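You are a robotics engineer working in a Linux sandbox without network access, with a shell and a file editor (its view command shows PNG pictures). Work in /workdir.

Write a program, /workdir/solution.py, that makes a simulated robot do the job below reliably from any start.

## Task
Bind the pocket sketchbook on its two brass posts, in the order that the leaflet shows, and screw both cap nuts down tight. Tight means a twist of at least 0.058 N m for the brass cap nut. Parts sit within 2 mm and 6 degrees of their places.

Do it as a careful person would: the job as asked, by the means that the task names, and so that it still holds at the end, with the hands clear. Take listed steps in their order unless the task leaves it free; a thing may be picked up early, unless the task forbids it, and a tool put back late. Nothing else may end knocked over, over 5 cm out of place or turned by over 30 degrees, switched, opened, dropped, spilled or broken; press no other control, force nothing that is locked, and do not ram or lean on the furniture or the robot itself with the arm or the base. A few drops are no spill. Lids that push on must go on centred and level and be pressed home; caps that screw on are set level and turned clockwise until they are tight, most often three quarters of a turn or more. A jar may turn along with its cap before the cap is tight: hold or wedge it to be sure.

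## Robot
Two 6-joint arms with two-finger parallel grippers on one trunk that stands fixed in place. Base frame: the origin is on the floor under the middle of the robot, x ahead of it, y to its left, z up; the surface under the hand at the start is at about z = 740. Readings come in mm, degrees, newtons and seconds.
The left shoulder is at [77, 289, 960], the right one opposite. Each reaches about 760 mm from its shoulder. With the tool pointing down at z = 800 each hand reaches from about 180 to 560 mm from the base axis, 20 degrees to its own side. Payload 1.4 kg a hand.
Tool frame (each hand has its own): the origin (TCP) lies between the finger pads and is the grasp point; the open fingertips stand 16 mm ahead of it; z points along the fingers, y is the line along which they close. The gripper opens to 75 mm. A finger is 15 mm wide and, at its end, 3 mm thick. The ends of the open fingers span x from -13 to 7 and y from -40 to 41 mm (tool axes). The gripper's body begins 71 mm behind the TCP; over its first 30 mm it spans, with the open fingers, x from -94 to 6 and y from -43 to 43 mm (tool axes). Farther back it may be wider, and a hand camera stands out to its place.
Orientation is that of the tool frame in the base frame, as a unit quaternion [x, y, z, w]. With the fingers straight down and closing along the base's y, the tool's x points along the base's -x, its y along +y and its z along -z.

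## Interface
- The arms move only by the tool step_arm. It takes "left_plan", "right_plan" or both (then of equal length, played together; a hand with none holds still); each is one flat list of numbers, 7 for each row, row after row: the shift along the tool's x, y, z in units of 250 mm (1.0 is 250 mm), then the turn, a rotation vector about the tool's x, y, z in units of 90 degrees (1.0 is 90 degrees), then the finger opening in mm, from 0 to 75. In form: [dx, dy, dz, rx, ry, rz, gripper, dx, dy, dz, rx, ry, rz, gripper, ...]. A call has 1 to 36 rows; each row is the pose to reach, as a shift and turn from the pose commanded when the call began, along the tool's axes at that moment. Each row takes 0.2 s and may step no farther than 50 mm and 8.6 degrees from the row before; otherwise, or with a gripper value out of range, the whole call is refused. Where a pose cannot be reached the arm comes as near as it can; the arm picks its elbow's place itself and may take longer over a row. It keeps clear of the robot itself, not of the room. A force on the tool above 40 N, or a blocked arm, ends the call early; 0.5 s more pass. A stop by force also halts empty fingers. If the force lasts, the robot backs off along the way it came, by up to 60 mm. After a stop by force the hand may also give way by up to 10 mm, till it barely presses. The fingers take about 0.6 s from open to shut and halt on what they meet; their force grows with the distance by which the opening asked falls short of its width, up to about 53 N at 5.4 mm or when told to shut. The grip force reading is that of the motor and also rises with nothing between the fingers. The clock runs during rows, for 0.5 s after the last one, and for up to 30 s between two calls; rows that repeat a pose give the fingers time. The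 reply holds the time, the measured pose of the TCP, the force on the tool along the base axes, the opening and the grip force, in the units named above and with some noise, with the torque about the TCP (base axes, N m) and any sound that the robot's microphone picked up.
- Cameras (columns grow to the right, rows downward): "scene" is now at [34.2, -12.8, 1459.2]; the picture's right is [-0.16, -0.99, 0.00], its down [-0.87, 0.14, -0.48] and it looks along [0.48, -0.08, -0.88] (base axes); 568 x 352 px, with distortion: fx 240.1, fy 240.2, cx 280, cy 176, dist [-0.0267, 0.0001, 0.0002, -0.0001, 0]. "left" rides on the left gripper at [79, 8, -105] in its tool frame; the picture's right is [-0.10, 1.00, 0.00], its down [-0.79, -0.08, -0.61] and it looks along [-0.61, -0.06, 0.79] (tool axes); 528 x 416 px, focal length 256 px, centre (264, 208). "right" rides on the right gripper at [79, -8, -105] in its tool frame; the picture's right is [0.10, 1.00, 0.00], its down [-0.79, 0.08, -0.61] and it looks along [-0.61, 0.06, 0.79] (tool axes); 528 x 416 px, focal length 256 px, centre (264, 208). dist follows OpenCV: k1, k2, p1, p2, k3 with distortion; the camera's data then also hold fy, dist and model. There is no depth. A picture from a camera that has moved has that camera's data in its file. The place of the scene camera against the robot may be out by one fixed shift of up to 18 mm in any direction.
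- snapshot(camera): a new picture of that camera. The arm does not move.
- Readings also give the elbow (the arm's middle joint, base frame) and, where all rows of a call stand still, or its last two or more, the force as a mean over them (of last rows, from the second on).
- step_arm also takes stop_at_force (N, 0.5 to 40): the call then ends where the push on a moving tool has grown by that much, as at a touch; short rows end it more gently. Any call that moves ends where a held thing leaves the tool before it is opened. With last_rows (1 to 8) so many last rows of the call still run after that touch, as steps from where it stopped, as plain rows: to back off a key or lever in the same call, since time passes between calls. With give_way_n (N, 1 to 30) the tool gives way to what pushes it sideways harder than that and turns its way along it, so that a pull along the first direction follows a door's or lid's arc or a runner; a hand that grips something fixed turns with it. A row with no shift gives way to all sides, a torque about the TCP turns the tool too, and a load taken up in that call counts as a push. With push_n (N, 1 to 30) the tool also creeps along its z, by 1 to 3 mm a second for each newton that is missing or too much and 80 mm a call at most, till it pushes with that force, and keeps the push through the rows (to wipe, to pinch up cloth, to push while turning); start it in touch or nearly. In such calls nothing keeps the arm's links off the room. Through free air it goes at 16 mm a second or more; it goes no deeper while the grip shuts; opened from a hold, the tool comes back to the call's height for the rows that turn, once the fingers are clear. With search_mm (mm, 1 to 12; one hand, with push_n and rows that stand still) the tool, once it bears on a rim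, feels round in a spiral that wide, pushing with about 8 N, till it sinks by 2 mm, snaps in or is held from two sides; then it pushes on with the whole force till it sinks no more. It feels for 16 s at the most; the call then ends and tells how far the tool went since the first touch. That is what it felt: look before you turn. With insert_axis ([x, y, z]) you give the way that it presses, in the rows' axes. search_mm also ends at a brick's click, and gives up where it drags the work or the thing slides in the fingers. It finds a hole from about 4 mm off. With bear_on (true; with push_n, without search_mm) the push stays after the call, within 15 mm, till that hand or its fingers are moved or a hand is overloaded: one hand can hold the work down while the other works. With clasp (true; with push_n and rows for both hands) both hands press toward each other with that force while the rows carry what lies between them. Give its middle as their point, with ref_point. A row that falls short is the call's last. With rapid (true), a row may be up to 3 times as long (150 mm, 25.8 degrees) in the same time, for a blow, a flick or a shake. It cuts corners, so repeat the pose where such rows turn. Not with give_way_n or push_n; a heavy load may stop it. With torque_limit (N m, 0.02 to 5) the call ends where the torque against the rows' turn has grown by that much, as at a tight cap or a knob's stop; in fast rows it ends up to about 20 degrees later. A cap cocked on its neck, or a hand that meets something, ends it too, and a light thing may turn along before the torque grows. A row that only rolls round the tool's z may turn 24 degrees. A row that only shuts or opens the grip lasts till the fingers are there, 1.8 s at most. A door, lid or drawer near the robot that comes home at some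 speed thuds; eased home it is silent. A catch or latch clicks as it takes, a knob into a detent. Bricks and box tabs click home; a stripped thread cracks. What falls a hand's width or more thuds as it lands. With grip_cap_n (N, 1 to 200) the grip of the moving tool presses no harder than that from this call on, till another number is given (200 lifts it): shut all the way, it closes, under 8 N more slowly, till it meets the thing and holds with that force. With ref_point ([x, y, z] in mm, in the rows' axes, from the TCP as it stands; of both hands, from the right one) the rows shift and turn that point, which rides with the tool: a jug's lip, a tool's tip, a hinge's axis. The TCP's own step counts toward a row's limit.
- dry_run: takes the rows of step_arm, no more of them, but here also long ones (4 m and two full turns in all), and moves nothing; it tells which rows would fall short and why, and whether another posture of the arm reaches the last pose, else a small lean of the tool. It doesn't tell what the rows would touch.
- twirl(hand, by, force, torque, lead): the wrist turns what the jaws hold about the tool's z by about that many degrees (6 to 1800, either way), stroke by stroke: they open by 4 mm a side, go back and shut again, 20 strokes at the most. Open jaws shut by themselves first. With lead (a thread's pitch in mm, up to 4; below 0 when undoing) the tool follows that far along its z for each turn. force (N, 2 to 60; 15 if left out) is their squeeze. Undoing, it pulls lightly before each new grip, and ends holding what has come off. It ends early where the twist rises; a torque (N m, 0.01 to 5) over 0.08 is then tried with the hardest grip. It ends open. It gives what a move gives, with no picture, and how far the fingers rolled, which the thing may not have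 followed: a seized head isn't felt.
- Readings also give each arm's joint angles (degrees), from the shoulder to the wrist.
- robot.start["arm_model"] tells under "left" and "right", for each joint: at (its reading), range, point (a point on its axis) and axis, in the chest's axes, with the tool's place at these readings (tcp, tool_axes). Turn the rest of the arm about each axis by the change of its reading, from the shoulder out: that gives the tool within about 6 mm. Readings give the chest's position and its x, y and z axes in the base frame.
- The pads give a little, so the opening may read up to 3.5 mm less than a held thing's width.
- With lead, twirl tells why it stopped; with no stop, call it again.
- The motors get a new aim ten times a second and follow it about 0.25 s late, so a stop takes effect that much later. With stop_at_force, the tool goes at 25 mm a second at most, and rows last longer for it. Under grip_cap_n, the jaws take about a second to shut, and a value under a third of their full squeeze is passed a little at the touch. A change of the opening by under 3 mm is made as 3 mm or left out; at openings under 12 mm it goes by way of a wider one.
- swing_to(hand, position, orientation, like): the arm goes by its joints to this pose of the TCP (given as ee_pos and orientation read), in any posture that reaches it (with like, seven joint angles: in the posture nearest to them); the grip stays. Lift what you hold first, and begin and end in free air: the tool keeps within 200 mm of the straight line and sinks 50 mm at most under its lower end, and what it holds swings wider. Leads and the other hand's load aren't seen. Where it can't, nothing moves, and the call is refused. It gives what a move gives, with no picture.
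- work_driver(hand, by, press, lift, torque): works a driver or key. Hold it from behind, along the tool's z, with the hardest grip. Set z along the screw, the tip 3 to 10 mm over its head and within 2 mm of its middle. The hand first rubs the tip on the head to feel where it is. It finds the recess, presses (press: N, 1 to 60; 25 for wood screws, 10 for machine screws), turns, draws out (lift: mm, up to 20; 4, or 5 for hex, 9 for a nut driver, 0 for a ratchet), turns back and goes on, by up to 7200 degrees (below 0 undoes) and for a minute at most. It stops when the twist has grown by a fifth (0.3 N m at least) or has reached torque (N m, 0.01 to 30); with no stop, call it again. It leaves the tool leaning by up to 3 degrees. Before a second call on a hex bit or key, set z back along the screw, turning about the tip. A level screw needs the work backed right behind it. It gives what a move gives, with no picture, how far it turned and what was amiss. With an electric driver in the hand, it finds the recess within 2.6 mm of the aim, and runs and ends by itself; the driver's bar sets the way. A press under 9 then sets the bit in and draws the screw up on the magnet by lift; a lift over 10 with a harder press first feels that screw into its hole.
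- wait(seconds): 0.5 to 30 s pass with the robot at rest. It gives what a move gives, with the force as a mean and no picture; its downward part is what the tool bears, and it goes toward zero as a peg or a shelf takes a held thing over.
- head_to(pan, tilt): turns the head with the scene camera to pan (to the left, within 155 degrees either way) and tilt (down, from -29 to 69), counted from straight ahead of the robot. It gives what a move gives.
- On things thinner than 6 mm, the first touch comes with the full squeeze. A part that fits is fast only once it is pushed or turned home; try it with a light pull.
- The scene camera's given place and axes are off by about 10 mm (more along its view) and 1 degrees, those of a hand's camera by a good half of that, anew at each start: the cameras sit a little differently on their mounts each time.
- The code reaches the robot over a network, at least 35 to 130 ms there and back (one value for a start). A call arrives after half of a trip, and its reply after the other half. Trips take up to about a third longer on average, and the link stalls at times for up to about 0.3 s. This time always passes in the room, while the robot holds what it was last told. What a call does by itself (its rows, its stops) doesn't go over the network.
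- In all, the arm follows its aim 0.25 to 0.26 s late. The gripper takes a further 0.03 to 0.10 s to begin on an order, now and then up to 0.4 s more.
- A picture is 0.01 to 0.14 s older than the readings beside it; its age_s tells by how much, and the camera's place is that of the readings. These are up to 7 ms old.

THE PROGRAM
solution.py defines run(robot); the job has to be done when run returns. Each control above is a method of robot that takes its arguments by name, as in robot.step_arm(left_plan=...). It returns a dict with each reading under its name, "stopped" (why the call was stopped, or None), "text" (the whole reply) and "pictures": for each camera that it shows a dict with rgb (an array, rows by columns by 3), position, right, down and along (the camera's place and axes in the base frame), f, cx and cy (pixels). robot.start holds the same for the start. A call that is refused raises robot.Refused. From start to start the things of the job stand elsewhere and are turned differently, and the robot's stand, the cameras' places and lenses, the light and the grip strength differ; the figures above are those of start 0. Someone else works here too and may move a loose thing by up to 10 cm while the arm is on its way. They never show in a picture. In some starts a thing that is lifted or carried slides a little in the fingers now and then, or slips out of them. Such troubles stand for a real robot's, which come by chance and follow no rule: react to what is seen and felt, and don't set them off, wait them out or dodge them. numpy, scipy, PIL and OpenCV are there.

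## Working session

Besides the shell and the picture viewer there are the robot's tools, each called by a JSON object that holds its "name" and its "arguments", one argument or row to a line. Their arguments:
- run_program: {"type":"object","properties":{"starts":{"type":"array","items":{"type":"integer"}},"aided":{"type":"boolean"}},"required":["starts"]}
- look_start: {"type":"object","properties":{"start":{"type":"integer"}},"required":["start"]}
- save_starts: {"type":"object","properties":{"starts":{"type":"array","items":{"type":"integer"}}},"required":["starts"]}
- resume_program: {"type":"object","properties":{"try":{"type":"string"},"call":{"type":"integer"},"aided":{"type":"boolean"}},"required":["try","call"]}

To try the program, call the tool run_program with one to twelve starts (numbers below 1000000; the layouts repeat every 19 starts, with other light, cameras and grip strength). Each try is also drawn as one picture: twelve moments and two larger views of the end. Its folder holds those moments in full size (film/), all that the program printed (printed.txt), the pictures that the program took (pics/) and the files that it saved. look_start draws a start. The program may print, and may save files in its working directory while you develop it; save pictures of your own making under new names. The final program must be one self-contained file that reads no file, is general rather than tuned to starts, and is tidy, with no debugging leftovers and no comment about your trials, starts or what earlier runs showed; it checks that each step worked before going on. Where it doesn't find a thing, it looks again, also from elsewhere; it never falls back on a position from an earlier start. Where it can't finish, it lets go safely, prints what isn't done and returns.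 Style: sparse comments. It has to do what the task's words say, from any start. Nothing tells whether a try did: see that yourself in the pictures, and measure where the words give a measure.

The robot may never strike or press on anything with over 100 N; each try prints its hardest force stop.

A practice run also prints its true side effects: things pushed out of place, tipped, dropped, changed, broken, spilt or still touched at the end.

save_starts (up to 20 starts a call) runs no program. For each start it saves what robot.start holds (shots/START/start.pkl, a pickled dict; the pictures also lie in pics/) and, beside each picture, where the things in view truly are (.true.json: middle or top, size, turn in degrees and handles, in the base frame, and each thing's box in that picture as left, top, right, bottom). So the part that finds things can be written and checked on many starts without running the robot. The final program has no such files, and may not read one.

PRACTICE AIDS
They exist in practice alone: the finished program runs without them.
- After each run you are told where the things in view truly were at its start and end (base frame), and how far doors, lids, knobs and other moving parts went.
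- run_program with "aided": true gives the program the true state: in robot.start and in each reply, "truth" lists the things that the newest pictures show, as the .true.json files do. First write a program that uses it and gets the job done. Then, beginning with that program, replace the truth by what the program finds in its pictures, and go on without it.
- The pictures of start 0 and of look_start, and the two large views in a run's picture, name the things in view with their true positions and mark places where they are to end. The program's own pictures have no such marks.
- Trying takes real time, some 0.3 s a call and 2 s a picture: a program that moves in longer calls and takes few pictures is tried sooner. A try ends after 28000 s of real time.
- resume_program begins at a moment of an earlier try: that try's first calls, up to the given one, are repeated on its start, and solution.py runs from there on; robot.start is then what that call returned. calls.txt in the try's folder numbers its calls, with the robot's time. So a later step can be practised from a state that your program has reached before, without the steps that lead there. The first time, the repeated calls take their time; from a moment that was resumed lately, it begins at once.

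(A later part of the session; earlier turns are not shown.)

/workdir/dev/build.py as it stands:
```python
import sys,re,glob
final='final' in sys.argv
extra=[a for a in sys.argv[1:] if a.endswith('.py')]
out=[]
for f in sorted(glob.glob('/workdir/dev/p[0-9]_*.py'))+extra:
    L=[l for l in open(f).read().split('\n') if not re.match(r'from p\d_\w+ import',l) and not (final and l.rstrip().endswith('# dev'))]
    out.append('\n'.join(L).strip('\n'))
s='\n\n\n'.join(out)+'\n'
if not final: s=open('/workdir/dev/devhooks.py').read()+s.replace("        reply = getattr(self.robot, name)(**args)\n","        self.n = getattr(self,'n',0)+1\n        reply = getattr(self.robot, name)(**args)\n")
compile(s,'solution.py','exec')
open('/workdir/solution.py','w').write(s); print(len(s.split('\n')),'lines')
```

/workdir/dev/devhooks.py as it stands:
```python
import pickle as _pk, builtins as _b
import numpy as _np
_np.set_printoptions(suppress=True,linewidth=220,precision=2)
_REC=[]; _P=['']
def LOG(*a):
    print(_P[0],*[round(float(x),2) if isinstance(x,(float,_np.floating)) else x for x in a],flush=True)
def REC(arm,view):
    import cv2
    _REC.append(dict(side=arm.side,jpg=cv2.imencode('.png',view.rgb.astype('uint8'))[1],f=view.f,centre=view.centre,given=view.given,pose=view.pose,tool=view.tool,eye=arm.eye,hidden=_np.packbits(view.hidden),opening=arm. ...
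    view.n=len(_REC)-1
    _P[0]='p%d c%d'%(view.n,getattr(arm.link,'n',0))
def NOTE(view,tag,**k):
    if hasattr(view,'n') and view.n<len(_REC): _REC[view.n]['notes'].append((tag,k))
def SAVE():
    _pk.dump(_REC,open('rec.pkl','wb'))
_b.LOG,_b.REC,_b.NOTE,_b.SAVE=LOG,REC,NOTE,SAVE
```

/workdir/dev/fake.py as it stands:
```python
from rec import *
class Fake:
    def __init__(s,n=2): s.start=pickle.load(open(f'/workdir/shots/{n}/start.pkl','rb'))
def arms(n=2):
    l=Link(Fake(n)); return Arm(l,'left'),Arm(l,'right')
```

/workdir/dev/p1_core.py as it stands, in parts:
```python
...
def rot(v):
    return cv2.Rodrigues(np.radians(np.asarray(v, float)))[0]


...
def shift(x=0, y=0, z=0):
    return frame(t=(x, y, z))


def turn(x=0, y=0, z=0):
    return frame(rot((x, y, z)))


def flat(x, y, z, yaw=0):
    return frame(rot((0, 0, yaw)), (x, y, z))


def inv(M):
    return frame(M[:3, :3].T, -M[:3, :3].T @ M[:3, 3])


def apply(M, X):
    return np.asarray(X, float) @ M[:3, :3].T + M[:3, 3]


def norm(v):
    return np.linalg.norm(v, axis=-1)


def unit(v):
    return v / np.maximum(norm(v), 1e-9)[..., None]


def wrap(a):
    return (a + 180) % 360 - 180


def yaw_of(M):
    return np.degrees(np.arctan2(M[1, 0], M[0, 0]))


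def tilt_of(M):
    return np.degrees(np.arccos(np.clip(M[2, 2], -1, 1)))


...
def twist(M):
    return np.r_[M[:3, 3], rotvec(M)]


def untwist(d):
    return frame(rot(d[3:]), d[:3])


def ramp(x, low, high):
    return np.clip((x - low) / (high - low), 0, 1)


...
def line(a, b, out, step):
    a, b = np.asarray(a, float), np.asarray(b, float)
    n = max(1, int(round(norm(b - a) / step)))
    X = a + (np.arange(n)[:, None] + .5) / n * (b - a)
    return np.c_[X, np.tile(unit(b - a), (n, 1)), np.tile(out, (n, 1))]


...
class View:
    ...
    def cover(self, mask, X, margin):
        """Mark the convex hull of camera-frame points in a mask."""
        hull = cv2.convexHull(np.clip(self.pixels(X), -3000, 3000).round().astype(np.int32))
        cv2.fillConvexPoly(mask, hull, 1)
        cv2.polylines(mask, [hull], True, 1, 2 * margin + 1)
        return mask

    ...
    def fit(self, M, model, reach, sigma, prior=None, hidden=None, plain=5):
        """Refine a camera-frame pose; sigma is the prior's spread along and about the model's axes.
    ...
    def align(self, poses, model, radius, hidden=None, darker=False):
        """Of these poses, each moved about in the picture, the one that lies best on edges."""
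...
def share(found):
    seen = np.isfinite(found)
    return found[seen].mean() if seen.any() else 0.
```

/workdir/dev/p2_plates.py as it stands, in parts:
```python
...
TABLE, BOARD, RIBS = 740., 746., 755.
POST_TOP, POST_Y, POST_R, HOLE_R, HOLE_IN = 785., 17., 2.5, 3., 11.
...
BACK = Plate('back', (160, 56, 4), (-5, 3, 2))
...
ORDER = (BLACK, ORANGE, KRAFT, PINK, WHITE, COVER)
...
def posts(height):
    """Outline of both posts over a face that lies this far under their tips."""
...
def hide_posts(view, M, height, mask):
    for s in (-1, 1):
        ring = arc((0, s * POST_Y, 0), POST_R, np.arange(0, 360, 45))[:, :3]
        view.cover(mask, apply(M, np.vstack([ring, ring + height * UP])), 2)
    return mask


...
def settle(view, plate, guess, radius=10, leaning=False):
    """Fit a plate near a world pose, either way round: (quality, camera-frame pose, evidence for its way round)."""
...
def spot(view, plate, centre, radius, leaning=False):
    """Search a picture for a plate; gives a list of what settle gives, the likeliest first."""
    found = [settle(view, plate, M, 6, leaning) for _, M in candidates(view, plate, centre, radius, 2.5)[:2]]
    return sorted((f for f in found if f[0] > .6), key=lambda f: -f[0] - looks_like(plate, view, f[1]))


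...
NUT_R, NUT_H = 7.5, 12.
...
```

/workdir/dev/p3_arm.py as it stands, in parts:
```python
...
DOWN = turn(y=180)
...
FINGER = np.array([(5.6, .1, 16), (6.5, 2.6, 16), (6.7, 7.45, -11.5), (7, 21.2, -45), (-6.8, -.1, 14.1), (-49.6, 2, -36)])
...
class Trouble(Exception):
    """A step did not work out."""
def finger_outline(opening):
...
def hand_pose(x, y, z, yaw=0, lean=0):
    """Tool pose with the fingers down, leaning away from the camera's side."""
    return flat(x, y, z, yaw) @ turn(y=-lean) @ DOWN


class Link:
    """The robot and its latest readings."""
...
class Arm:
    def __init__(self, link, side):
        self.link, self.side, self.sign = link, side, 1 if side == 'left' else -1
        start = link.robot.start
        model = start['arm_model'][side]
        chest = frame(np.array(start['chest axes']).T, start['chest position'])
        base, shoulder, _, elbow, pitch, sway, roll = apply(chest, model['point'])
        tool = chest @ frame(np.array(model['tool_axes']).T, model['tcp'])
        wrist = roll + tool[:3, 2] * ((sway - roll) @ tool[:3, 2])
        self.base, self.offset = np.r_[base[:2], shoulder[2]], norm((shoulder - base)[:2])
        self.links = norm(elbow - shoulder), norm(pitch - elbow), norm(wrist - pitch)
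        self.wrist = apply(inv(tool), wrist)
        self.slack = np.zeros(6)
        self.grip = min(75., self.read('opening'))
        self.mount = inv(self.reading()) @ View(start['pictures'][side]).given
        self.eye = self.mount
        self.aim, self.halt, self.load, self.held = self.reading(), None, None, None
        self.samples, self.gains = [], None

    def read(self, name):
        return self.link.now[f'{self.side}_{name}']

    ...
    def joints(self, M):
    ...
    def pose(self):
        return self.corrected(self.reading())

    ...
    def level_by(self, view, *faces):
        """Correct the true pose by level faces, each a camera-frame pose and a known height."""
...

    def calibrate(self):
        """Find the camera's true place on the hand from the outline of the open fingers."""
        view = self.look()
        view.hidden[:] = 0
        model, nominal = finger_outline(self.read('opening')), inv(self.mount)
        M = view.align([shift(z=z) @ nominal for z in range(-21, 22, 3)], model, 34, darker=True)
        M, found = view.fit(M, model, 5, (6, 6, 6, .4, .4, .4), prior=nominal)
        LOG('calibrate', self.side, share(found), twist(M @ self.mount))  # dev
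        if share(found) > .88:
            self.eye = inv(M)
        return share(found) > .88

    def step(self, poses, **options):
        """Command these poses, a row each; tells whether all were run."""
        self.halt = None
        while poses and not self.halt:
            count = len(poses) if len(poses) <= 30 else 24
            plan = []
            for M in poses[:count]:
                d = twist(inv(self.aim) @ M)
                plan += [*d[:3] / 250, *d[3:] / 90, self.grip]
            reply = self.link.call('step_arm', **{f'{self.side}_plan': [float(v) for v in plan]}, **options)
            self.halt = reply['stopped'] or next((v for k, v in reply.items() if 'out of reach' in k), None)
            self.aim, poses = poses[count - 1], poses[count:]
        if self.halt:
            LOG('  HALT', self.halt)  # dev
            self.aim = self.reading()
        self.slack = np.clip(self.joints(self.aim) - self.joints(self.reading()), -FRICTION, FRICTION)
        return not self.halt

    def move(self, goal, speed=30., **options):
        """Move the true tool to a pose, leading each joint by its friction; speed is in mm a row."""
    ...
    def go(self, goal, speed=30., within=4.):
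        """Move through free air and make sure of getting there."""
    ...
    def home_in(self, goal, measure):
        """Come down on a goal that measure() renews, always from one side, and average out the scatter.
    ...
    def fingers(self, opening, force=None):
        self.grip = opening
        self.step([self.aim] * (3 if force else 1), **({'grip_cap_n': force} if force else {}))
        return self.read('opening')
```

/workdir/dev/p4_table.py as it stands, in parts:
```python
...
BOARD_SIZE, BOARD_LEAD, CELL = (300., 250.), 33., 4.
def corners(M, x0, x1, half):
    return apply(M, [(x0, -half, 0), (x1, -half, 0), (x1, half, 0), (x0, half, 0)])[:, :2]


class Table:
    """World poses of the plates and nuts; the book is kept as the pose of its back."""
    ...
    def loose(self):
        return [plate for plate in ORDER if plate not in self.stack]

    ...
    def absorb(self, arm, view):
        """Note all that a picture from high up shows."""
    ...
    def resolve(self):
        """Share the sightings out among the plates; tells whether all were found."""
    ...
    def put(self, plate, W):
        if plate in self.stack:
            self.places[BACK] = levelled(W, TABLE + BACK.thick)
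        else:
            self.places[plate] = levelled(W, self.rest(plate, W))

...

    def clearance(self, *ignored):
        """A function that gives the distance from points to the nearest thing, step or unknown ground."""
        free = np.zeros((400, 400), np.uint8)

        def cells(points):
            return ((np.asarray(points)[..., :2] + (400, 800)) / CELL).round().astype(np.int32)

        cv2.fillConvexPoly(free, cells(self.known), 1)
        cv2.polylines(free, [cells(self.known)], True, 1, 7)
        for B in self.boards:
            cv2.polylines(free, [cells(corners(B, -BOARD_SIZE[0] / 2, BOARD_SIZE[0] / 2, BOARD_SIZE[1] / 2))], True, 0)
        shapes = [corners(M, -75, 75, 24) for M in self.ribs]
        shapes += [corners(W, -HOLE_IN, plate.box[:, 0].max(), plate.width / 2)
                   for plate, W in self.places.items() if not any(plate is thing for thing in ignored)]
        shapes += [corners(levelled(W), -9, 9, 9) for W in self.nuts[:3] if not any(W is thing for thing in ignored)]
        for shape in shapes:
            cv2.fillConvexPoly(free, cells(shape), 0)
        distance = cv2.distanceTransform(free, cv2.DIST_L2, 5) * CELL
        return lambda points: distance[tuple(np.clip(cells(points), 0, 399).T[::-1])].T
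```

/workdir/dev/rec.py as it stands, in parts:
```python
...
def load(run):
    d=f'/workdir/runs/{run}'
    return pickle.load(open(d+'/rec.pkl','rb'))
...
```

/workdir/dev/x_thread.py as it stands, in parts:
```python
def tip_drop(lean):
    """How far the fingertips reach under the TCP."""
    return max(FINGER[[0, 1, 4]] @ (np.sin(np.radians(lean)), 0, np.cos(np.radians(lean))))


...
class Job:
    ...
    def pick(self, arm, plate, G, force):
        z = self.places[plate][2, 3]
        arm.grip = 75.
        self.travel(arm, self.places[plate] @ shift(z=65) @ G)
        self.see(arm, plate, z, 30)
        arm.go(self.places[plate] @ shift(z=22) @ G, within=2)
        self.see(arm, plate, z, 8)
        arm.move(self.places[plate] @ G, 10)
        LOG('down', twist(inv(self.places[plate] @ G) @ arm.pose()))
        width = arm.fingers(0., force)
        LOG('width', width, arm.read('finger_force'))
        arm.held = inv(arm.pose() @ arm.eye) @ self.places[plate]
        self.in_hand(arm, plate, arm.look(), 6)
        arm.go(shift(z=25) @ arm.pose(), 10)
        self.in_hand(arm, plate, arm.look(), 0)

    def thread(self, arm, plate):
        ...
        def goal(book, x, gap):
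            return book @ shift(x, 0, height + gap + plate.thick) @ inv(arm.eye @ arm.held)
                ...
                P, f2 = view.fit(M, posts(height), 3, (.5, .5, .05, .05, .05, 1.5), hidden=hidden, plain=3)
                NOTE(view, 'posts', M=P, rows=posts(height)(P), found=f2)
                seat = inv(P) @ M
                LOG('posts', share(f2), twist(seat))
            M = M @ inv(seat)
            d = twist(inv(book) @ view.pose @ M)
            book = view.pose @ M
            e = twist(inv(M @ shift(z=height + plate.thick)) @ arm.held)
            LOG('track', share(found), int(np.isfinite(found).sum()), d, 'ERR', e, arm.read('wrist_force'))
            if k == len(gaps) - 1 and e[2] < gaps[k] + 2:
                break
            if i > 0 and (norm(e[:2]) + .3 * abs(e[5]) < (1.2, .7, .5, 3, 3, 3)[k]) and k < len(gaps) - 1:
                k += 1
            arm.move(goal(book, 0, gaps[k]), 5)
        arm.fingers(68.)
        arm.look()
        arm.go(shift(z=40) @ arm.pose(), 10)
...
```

View /workdir/tmp/a.png

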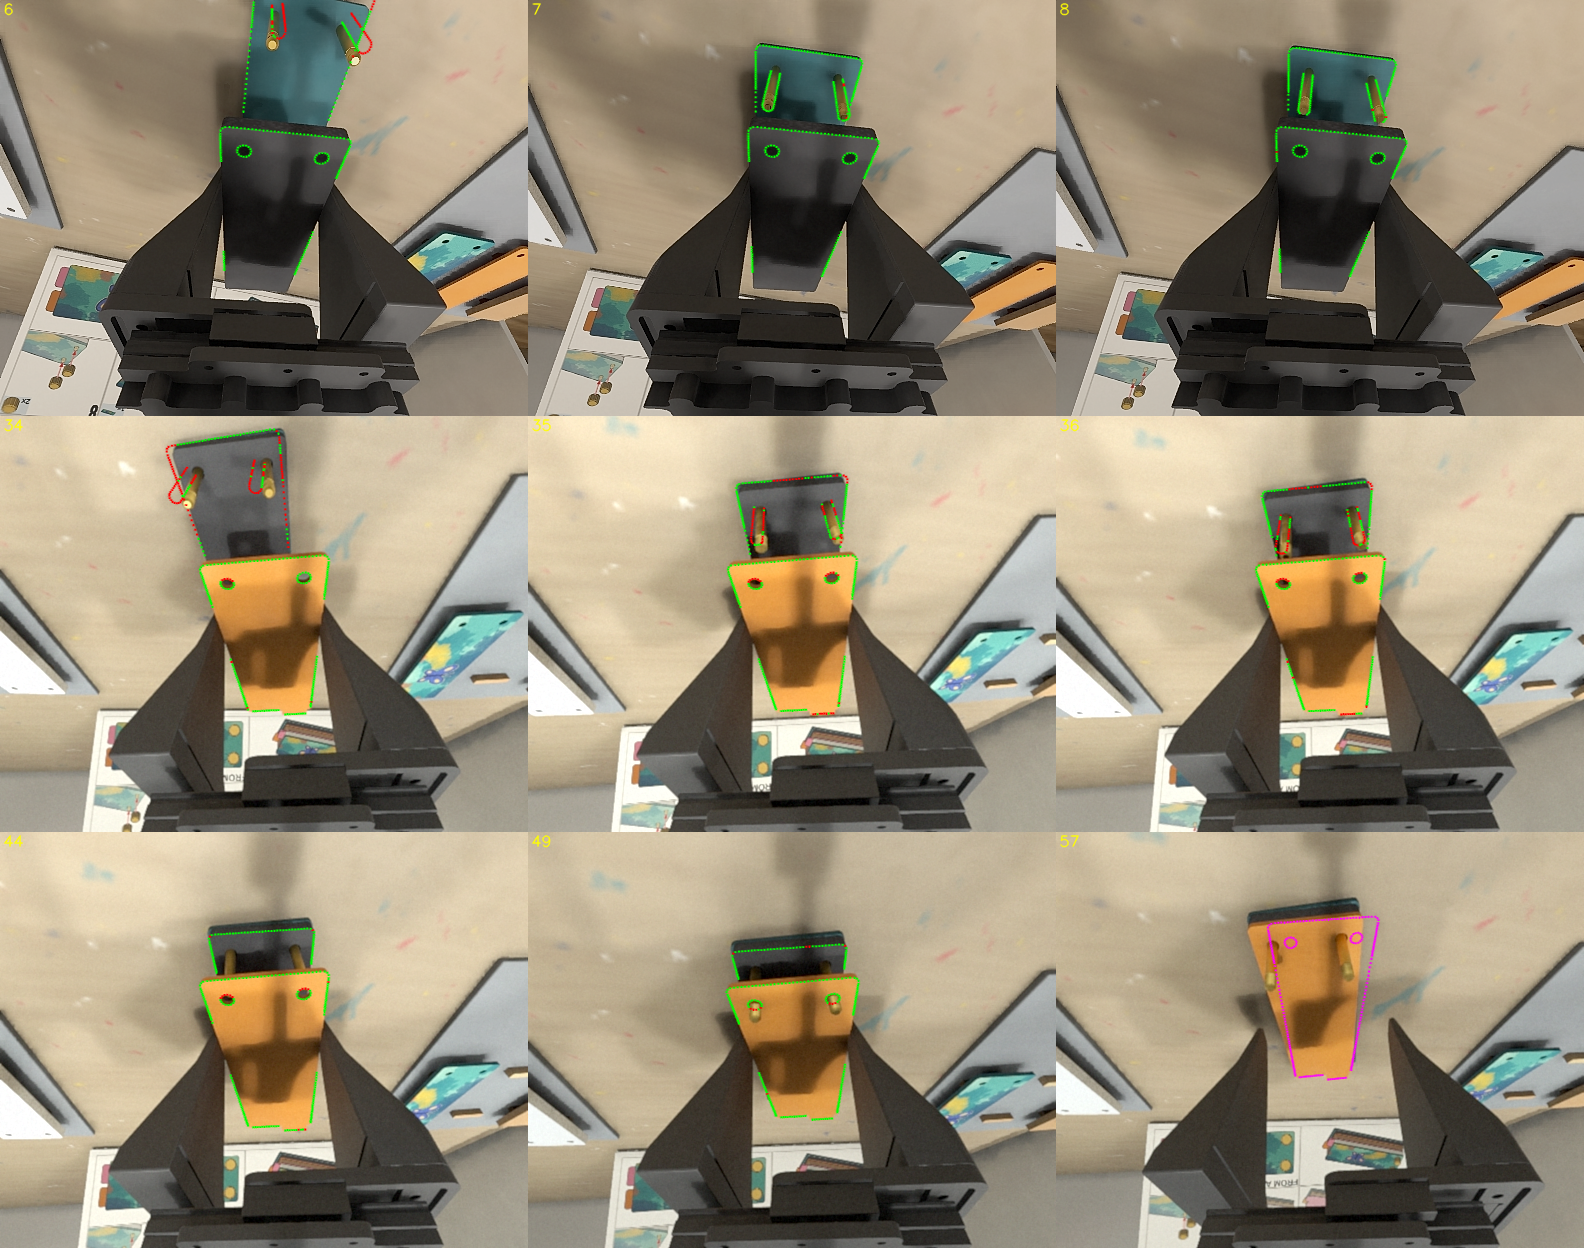

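```bash
cd /workdir && python3 - <<'E'
s=open('dev/p4_table.py').read()
i=s.index("    def clearance(self")
s=s[:i]+'''    def relief(self, ignored):
        """Height map of everything but one thing, and the map of the ground known to be table."""
        z, known = np.full((400, 400), TABLE, np.float32), np.zeros((400, 400), np.uint8)
        shapes = [(corners(B, -BOARD_SIZE[0] / 2, BOARD_SIZE[0] / 2, BOARD_SIZE[1] / 2), BOARD) for B in self.boards]
        shapes += [(corners(M, -60, 60, 20), RIBS) for M in self.ribs]
        shapes += [(corners(W, -HOLE_IN, plate.box[:, 0].max(), plate.width / 2), POST_TOP if plate is BACK else W[2, 3])
                   for plate, W in self.places.items() if plate is not ignored]
        shapes += [(corners(flat(*W[:3, 3]), -9, 9, 9), W[2, 3] + NUT_R) for W in self.nuts[:3] if W is not ignored]
        for shape, height in shapes:
            cv2.fillConvexPoly(z, cells(shape), height)
        cv2.fillConvexPoly(known, cells(self.known), 1)
        return z, grown(known, 12)


def cells(points):
    return ((np.asarray(points)[..., :2] + (400, 800)) / CELL).round().astype(np.int32)


def grown(grid, margin):
    return cv2.dilate(grid, cv2.getStructuringElement(cv2.MORPH_ELLIPSE, (2 * int(margin / CELL) + 1,) * 2))


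def under(grid, points):
    at = np.clip(cells(points), 0, 399)
    return grid[at[..., 1], at[..., 0]]
'''
open('dev/p4_table.py','w').write(s)
E
cat > dev/p5_binder.py <<'E'
from p4_table import *  # dev
# ---------------------------------------------------------------- stacking

STATIONS = ((270, 320, 950, 0, 0), (350, 300, 950, 0, 16), (330, 40, 930, 0, 16), (260, 60, 950, 0, 0))
MORE_STATIONS = ((330, 220, 900, -25, 8), (330, 380, 900, 0, 8), (400, 130, 900, -35, 20), (250, 200, 900, -20, 0))
BOOK_PLACE = flat(350, 0, TABLE + BACK.thick, 10)
CARRY, PLATE_FORCE = 828., 32.


def tip_drop(lean):
    """How far the fingertips reach under the TCP."""
    return max(FINGER[[0, 1, 4]] @ (np.sin(np.radians(lean)), 0, np.cos(np.radians(lean))))


def grasp(plate, x, yaw, lean, below):
    """Tool pose in the plate's frame, with the fingertips this far below its underside."""
    return hand_pose(x, 0, tip_drop(lean) - plate.thick - below, yaw, lean)


class Stacker:
    def __init__(self, robot):
        self.link, self.table = Link(robot), Table()
        self.arms = [Arm(self.link, side) for side in ('left', 'right')]

    def other(self, arm):
        return self.arms[arm is self.arms[0]]

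    def rise(self, arm):
        here = arm.pose()
        if here[2, 3] < CARRY - 5:
            arm.go(self.reachable(arm, shift(z=CARRY - here[2, 3]) @ here), 20, 10)

    @staticmethod
    def reachable(arm, M):
        """This pose, drawn toward the shoulder if it is out of reach."""
        inward = unit((arm.base - M[:3, 3]) * (1, 1, 0))
        return next((N for N in (shift(*d * inward) @ M for d in range(0, 90, 10)) if arm.joints(N)[2] > 14), M)

    def park(self, arm):
        home = hand_pose(230, arm.sign * 400, 930)
        if norm((home - arm.pose())[:3, 3]) > 20:
            self.rise(arm)
            arm.go(home, within=12)

    def travel(self, arm, goal, within=4.):
        """Go to a pose over the tops of the things, with the other arm out of the way."""
        if norm((goal - self.other(arm).pose())[:2, 3]) < 330 and not self.other(arm).holding_down:
            self.park(self.other(arm))
        here = arm.pose()
        if norm((goal - here)[:2, 3]) > 25 or abs(wrap(yaw_of(goal) - yaw_of(here))) > 12:
            self.rise(arm)
            if goal[2, 3] < CARRY - 5:
                arm.go(self.reachable(arm, shift(z=CARRY - goal[2, 3]) @ goal), within=10)
        arm.go(goal, within=within)

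    def survey(self):
        """Look the table over from above till every part is found."""
        table = self.table
        table.seen, table.spots = [], []
        for stations in (STATIONS, MORE_STATIONS):
            for arm in self.arms:
                self.park(self.other(arm))
                arm.grip = 75.
                for x, y, z, yaw, lean in stations:
                    self.travel(arm, hand_pose(x, arm.sign * y, z, arm.sign * yaw, lean), 10)
                    view = arm.look()
                    if not arm.calibrated:
                        view = arm.calibrate(view)
                    if arm.calibrated:
                        table.absorb(arm, view)
            if table.resolve() and all(arm.calibrated for arm in self.arms):
                return
        raise Trouble('not all the parts were found')

    def see(self, arm, plate, radius):
        """Measure a plate that lies in view; gives its pose as this arm has to take it."""
        table = self.table
        guess = table.book() if plate in table.stack else table.places[plate]
        view = arm.look()
        quality, M, way = settle(view, plate, guess, radius)
        if quality < .75:
            found = spot(view, plate, apply(guess, (plate.mid, 0, 0)), 130, leaning=True)
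            quality, M, way = max(found[:1] + [(quality, M, way)], key=lambda f: f[0])
        NOTE(view, 'see', M=M, rows=plate.model)  # dev
        LOG('see', plate.name, quality, way, twist(inv(guess) @ view.pose @ M))  # dev
        if quality < .6:
            raise Trouble(f'the {plate.name} is not where it was')
        W = view.pose @ M
        rest = table.rest(plate, W)
        if quality > .75 and tilt_of(W) < 4.5 and abs(apply(W, (plate.mid, 0, 0))[2] - rest) < 7:
            arm.level_by(view, (M, rest))
        table.put(plate, view.pose @ M)
        return view.pose @ M

    def check_load(self, arm, view, radius=0):
        """Measure how the plate sits in the fingers."""
        plate = arm.load
        if arm.read('opening') < plate.width - 6:
            raise Trouble(f'the {plate.name} has slipped out')
        M, found = view.fit(arm.held, plate.model, 4, (2, 2, 2, 2, 3, 1))
        if radius or share(found) < .8:
            tries = [(M, found)]
            for pitch in (0, -6, 6, -14, 14):
                pivot = shift(*apply(inv(arm.held) @ inv(arm.eye), (0, 0, 10)))
                poses = [arm.held @ pivot @ turn(y=pitch + d) @ inv(pivot) @ shift(x) for d in (-2, 2) for x in (-5, 0, 5)]
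                tries.append(view.fit(view.align(poses, plate.model[::2], 10), plate.model, 4, (3, 3, 3, 3, 4, 1.5)))
                if share(tries[-1][1]) > .85:
                    break
            M, found = max(tries, key=lambda t: share(t[1]))
        NOTE(view, 'held', M=M, rows=plate.model, found=found)  # dev
        if radius or share(found) < .85 or norm(twist(inv(arm.held) @ M)) > .8: LOG('held', share(found), twist(inv(arm.held) @ M))  # dev
        if share(found) < .55:
            raise Trouble(f'the {plate.name} does not sit right in the fingers')
        arm.held = M

    def pick(self, arm, plate, G):
        """Take a plate by its long edges; gives False if it lies elsewhere than planned."""
        W = planned = self.table.places[plate]
        top = self.table.stack[-1] if plate is BACK else plate
        lift = shift(z=self.table.height() - W[2, 3] if plate is BACK else 0)
        arm.grip = 75.
        for back, radius in ((75, 24), (30, 8)):
            self.travel(arm, self.reachable(arm, W @ lift @ G @ shift(z=-back)))
            W = self.see(arm, top, radius) @ inv(lift)
            moved = twist(inv(planned) @ W)
            if norm(moved[:2]) > 30 or abs(moved[5]) > 10:
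                return False
        arm.go(W @ G @ shift(z=-12), 15, 3)
        arm.move(W @ G, 4)
        LOG('down', twist(inv(W @ G) @ arm.pose()), arm.read('wrist_force'))  # dev
        width = arm.fingers(0., PLATE_FORCE)
        LOG('width', width, arm.read('finger_force'))  # dev
        if abs(width - plate.width) > 4:
            raise Trouble(f'the fingers missed the {plate.name}')
        arm.load, arm.held = plate, inv(arm.pose() @ arm.eye) @ W
        arm.go(self.reachable(arm, shift(z=25) @ arm.pose()), 8, 8)
        if top is plate:
            self.check_load(arm, arm.look(), 10)
        return True

    def let_go(self, arm):
        arm.fingers(75.)
        arm.load = None
        arm.go(arm.pose() @ shift(z=-45), 10, 8)

    def set_down(self, arm, W):
        """Lay the load flat at this pose."""
        plate = arm.load
        G = arm.eye @ arm.held
        self.travel(arm, self.reachable(arm, shift(z=25) @ W @ inv(G)))
        if plate is not BACK or len(self.table.stack) == 1:
            self.check_load(arm, arm.look())
        G = arm.eye @ arm.held
        arm.move(shift(z=max(0, self.tips_below(arm) - 1.5)) @ W @ inv(G), 5)
        self.let_go(arm)
        self.table.places[plate] = W

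    @staticmethod
    def tips_below(arm):
        """How far the fingertips reach under the load."""
        return -apply(inv(arm.eye @ arm.held), FINGER[[0, 4]])[:, 2].min() - arm.load.thick

    # Grips and places

    def grips(self, plate, xs, yaws, leans):
        """The workable grips on a plate where it lies: (cost, arm, tool pose in the plate's frame)."""
        W = self.table.places[plate]
        relief = grown(self.table.relief(plate)[0], 4)
        bottom = W[2, 3] - plate.thick
        below = 3.5 if bottom > RIBS - 2 else 1.
        out = []
        for x in xs:
            blocked = max(0, under(relief, apply(W, [(x + dx, y, 0) for dx in (-8, 8) for y in (-40, 40)])).max() - bottom)
            for yaw in yaws:
                for lean in leans:
                    G = grasp(plate, x, yaw, lean, below)
                    for arm in self.arms:
                        room = min(arm.room(W @ G), arm.room(W @ G @ shift(z=-30)))
                        if room > 2:
                            out.append((min(blocked, 8) + 3 * ramp(room, 12, 2) + abs(lean - 6) / 8, arm, G))
        return sorted(out, key=lambda g: g[0])

    def threading_room(self, arm, W, G):
        return min(arm.room(W @ G), arm.room(self.table.book() @ shift(z=50) @ G))

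    def free_places(self, plate):
        """Level poses with flat, empty ground under the plate and the fingers."""
        relief, known = self.table.relief(plate)
        high, low = grown(relief, 12), -grown(-relief, 4)
        ground = np.array([(x, y, 0) for x in np.linspace(-80, 90, 15) for y in np.linspace(-36, 36, 7)])
        middles = np.array([(x, y, 0) for x in range(220, 600, 15) for y in range(-480, 481, 15)], float)
        middles = middles[under(known, middles) > 0]
        out = []
        for yaw in range(-180, 180, 10):
            points = middles[:, None] + ground @ rot((0, 0, yaw)).T
            z = under(high, points).max(1)
            free = (z <= BOARD) & (z == under(low, points).min(1)) & under(known, points).all(1)
            out += [flat(x, y, floor + plate.thick, yaw) @ shift(-plate.mid) for (x, y, _), floor in zip(middles[free], z[free])]
        return out

    def relocate(self, plate, badness):
        """Lay a plate down in the best place that one grip allows."""
        balance = 50 if plate is BACK else plate.mid
        grips = [(cost + abs(G[0, 3] - balance) / 20, arm, G)
                 for cost, arm, G in self.grips(plate, (30, 50, 70, 90, 110, 135), (0, 180), range(-26, 31, 8))]
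        grips = sorted(grips, key=lambda g: g[0])[:40]
        best = (np.inf,)
        for bad, W in sorted(((badness(W), W) for W in self.free_places(plate)), key=lambda p: p[0]):
            for cost, arm, G in grips:
                if bad + cost >= best[0]:
                    break
                if arm.room(W @ G) > 6:
                    best = bad + cost, arm, G, W
        if len(best) == 1:
            raise Trouble(f'the {plate.name} cannot be reached')
        _, arm, G, W = best
        LOG('relocate', plate.name, best[0], arm.side, G[0, 3], twist(G @ DOWN)[3:], 'to', W[:3, 3], yaw_of(W))  # dev
        if self.pick(arm, plate, G):
            self.set_down(arm, W)
            self.see(arm, self.table.stack[-1] if plate is BACK else plate, 16)

    @staticmethod
    def book_badness(W):
        miss = twist(inv(BOOK_PLACE) @ W)
        return norm(miss[:2]) / 10 + abs(miss[5]) / 3

    def turning_badness(self, W):
        """How ill a plate at this pose can be taken from the side of its holes."""
        room = max(arm.room(W @ hand_pose(30, 0, 8, 0, 12)) for arm in self.arms)
        return max(0, 22 - room) / 2 + norm(W[:2, 3] - (380, 0)) / 400

    # Threading

    def find_book(self, arm, view, hidden, radius):
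        """Fit the top of the stack and the posts to a picture; gives the camera-frame pose."""
        table = self.table
        top, height = table.stack[-1], POST_TOP - table.height()
        layers = -np.cumsum([plate.thick for plate in table.stack[::-1]])
        near = top.outline[top.outline[:, 0] < 70]
        guess = inv(view.pose) @ table.book()
        marks = np.vstack([near[::2], posts(height)(guess)] + [line((-HOLE_IN, -24, z), (-HOLE_IN, 24, z), (-1, 0, 0), 6) for z in layers])

        def model(M):
            return np.vstack([top.outline, posts(height)(M)])

        tries = []
        for yaw in (0, -4, 4, -8, 8)[:5 if radius > 10 else 1]:
            M = view.align([guess @ shift(z=z) @ turn(z=yaw) for z in (-6, 0, 6)], marks, radius, hidden)
            M, found = view.fit(M, model, 4, (4, 4, 4, 1.5, 1.5, 3), hidden=hidden, plain=3)
            tries.append((.6 * share(found[:len(top.outline)]) + .4 * share(found[len(top.outline):]), M, found))
            if tries[-1][0] > .88:
                break
        quality, M, found = max(tries, key=lambda t: t[0])
        NOTE(view, 'book', M=M, rows=model(M), found=found)  # dev
        LOG('book', quality, len(tries), twist(inv(guess) @ M))  # dev
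        if quality < .6:
            raise Trouble('the book is not where it was')
        arm.level_by(view, (M, table.height()))
        table.put(top, view.pose @ M)
        return M

    def thread(self, arm):
        """Lower the held plate over both posts and lay it on the stack."""
        table, plate = self.table, arm.load
        top, height = table.stack[-1], POST_TOP - table.height()
        book, seat = table.book(), np.eye(4)

        def over(gap, x=0):
            return book @ shift(x, 0, height + gap + plate.thick) @ inv(arm.eye @ arm.held)

        def look():
            view = arm.look()
            self.check_load(arm, view)
            return view, view.cover(view.hidden.copy(), apply(arm.held, plate.box), 2)

        def track():
            nonlocal book
            view, hidden = look()
            M = inv(view.pose) @ book
            hide_posts(view, M, height, hidden)
            M, found = view.fit(M @ seat, top.outline, 4, (1.2, 1.5, .5, .15, .15, .5), hidden=hidden, plain=3)
            NOTE(view, 'top', M=M, rows=top.outline, found=found)  # dev
            LOG('track', share(found), int(np.isfinite(found).sum()), twist(inv(book @ seat) @ view.pose @ M), 'E', twist(inv(M @ inv(seat) @ shift(z=height + plate.thick)) @ arm.held), arm.read('wrist_force'))  # dev
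            book = view.pose @ M @ inv(seat)
            return over(4)

        for attempt in range(5):
            for gap, x, radius in ((45, 8, 30), (8, 15, 6))[attempt > 0:]:
                self.travel(arm, over(gap, x))
                view, hidden = look()
                M = self.find_book(arm, view, hidden, radius)
                book = view.pose @ M
            T = view.fit(M, top.outline, 2.5, (1, 1, .2, .1, .1, 1), hidden=hide_posts(view, M, height, hidden.copy()), plain=3)[0]
            P = view.fit(T, posts(height), 2.5, (.4, .4, .05, .05, .05, 1.2), hidden=hidden, plain=3)[0]
            seat = untwist(np.clip(twist(inv(P) @ T), -np.array([.5, .5, 0, 0, 0, 1.7]), [.5, .5, 0, 0, 0, 1.7]))
            LOG('seat', twist(inv(P) @ T))  # dev
            book = view.pose @ T @ inv(seat)
            command = arm.home_in(over(4), track)
            arm.step([shift(*-depth * book[:3, 2]) @ command for depth in (*range(1, 11), 10, 10)])
            track()
            gap = apply(inv(book) @ arm.pose() @ arm.eye @ arm.held, (0, 0, -plate.thick))[2] - height
            if gap < -2.5:
                break
            arm.go(shift(z=10) @ arm.pose(), 5, 8)
        else:
            raise Trouble(f'the {plate.name} does not go over the posts')
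        arm.move(over(min(gap, max(self.tips_below(arm), 1) + 2.5 - height)), 4)
        table.put(top, book)
        self.let_go(arm)
        table.stack.append(plate)
        del table.places[plate]
        view = arm.look()
        self.find_book(arm, view, view.hidden, 12)

    def stack_next(self):
        """One step toward the next layer."""
        plate = self.table.loose()[0]
        if self.book_badness(self.table.places[BACK]) > 6:
            return self.relocate(BACK, self.book_badness)
        W = self.table.places[plate]
        grips = [g for g in self.grips(plate, (30,), (0,), (12, 19, 26)) if self.threading_room(g[1], W, g[2]) > 4]
        if not grips:
            return self.relocate(plate, self.turning_badness)
        _, arm, G = grips[0]
        if self.pick(arm, plate, G):
            self.thread(arm)
E
python3 - <<'E'
s=open('/workdir/dev/p3_arm.py').read()
s=s.replace("""        self.samples, self.gains = [], None
""","""        self.samples, self.gains = [], None
        self.calibrated = self.holding_down = False
""")
old=s[s.index("    def calibrate(self):"):s.index("    def step(self")]
new='''    def calibrate(self, view):
        """Find the camera's true place on the hand from the outline of the open fingers; gives a new picture."""
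        view.hidden[:] = 0
        model, nominal = finger_outline(self.read('opening')), inv(self.mount)
        M = view.align([shift(z=z) @ nominal for z in range(-21, 22, 3)], model, 34, darker=True)
        M, found = view.fit(M, model, 5, (6, 6, 6, .4, .4, .4), prior=nominal)
        LOG('calibrate', self.side, share(found), twist(M @ self.mount))  # dev
        if share(found) > .86:
            self.eye, self.calibrated = inv(M), True
        return self.look()

'''
s=s.replace(old,new)
open('/workdir/dev/p3_arm.py','w').write(s)
s=open('/workdir/dev/devhooks.py').read()
s=s.replace("def SAVE():\n    _pk.dump(_REC,open('rec.pkl','wb'))\n","""_CK={}; _STATE=None
def _enc(job):
    t=job.table; nm=lambda p:p and getattr(p,'name',p)
    T={k:v for k,v in vars(t).items() if k not in('seen','spots')}
    T['stack']=[p.name for p in t.stack]; T['places']={p.name:W for p,W in t.places.items()}
    A=[{k:(nm(v) if k=='load' else v) for k,v in vars(a).items() if k!='link'} for a in job.arms]
    J={k:v for k,v in vars(job).items() if k not in('link','table','arms')}
    return _pk.dumps((T,A,J,job.link.n))
def CKPT(job):
    _CK[job.link.n]=_enc(job); print('CKPT',job.link.n,'t',job.link.now['time'],flush=True)
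def RESTORE(job,plates):
    if not _STATE: return False
    import base64
    T,A,J,n=_pk.loads(base64.b64decode(_STATE)); P={p.name:p for p in plates}
    T['stack']=[P[k] for k in T['stack']]; T['places']={P[k]:W for k,W in T['places'].items()}
    vars(job.table).update(T); vars(job).update(J); job.link.n=n
    for a,d in zip(job.arms,A):
        d['load']=P.get(d['load'],d['load']); vars(a).update(d)
    return True
def SAVE():
    _pk.dump(_REC,open('rec.pkl','wb')); _pk.dump(_CK,open('ckpt.pkl','wb'))
_b.CKPT,_b.RESTORE=CKPT,RESTORE
""")
open('/workdir/dev/devhooks.py','w').write(s)
s=open('/workdir/dev/build.py').read()
s=s.replace("compile(s,","""for a in sys.argv[1:]:
    if '@' in a:
        import pickle,base64
        r,c=a.split('@'); s=s.replace('_STATE=None','_STATE=%r'%base64.b64encode(pickle.load(open(f'/workdir/runs/{r}/ckpt.pkl','rb'))[int(c)]))
compile(s,""")
open('/workdir/dev/build.py','w').write(s)
E
cat > dev/x_stack.py <<'E'
def run(robot):
    job=Stacker(robot)
    try:
        if not RESTORE(job,(BACK,)+ORDER):
            job.survey()
        for i in range(14):
            CKPT(job)
            if not job.table.loose(): break
            job.stack_next()
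    finally: SAVE()
E
python3 dev/build.py dev/x_stack.py
cat > dev/t_plan.py <<'E'
from fake import *
import sys,time
for n in map(int,sys.argv[1:]):
    job=Stacker(Fake(n)); T=job.table
    pl,T.nuts,T.boards,T.ribs,T.known=pickle.load(open(f'/workdir/tmp/tab{n}.pkl','rb'))
    P={p.name:p for p in (BACK,)+ORDER}; T.places={P[k]:W for k,W in pl.items()}
    job.pick=lambda arm,plate,G:(setattr(arm,'load',plate),True)[1]
    job.set_down=lambda arm,W:T.places.__setitem__(arm.load,W)
    job.see=lambda *a:None
    job.thread=lambda arm:(print('thread',arm.load.name,arm.side),T.stack.append(arm.load),T.places.pop(arm.load))
    print('==',n,T.places[BACK][:2,3],yaw_of(T.places[BACK]))
    for i in range(12):
        if not T.loose(): break
        t0=time.time(); job.stack_next()
        if time.time()-t0>.5: print('   cpu',round(time.time()-t0,1))
E
python3 dev/t_plan.py 0 1 5 6 8 10 12
```

```text
1210 lines
== 0 [535.57 -82.85] 120.25417421724318
 relocate back 1.04 right 50.0 [ 0. -6.  0.] to [347.05   3.02 744.  ] 10.0
   cpu 0.7
thread black page block right
thread orange divider left
thread kraft page block left
thread pink divider right
 relocate white page block 0.7 right 70.0 [  9.42  -0.   179.75] to [ 535.  -172.5  748. ] 90.0
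   cpu 0.8
thread white page block right
thread painted cover left
== 1 [ 581.18 -135.57] 154.83114837425398
 relocate back 15.02 right 70.0 [  9.42  -0.   179.75] to [355.24   4.5  744.  ] -30.0
   cpu 0.9
 relocate back 1.23 left 50.0 [ 0. -6.  0.] to [347.05 -11.98 744.  ] 10.0
   cpu 0.6
thread black page block right
thread orange divider left
thread kraft page block left
thread pink divider right
 relocate white page block 0.31 right 70.0 [  9.42  -0.   179.75] to [351.72 -68.53 748.  ] -100.0
   cpu 0.5
thread white page block left
thread painted cover left
== 5 [387.68 -19.22] 54.97231314647617
 relocate back 0.42 left 50.0 [ 0. -6.  0.] to [347.05   3.02 744.  ] 10.0
   cpu 0.7
thread black page block right
thread orange divider left
thread kraft page block left
thread pink divider right
 relocate white page block 0.38 right 70.0 [  9.42  -0.   179.75] to [280.   22.5 748. ] -90.0
thread white page block left
thread painted cover left
== 6 [562.32  59.2 ] -121.89618387381147
 relocate back 20.88 right 70.0 [ 34.35  -0.   176.69] to [362.14  -0.65 744.  ] -40.0
   cpu 0.9
 relocate back 0.42 left 50.0 [ 0. -6.  0.] to [347.05   3.02 744.  ] 10.0
   cpu 0.6
thread black page block right
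thread orange divider left
thread kraft page block left
thread pink divider right
 relocate white page block 0.6 right 70.0 [  9.42  -0.   179.75] to [ 388.28 -188.53  754.  ] -80.0
thread white page block right
thread painted cover left
== 8 [460.17 -13.22] 25.24373625003775
 relocate back 2.41 left 50.0 [  0. -14.   0.] to [347.05   3.02 744.  ] 10.0
   cpu 0.6
thread black page block right
thread orange divider left
thread kraft page block left
thread pink divider right
 relocate white page block 0.6 right 70.0 [  9.42  -0.   179.75] to [ 388.28 -188.53  754.  ] -80.0
thread white page block right
thread painted cover left
== 10 [304.29  47.45] -27.24413771223547
 relocate back 0.42 left 50.0 [ 0. -6.  0.] to [347.05   3.02 744.  ] 10.0
   cpu 0.7
thread black page block right
thread orange divider left
thread kraft page block left
thread pink divider right
 relocate white page block 0.38 right 70.0 [  9.42  -0.   179.75] to [280.   22.5 748. ] -90.0
thread white page block left
thread painted cover left
== 12 [ 625.27 -100.17] 143.3532156407401
 relocate back 14.43 right 70.0 [ 0. 10.  0.] to [377.05 -86.98 744.  ] 10.0
   cpu 0.6
 relocate back 2.72 right 50.0 [ 0. -6.  0.] to [377.05   3.02 744.  ] 10.0
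   cpu 0.5
thread black page block right
thread orange divider left
thread kraft page block left
thread pink divider right
 relocate white page block 1.72 right 90.0 [  9.42  -0.   179.75] to [ 433.28 -233.53  754.  ] -80.0
thread white page block right
thread painted cover left
```

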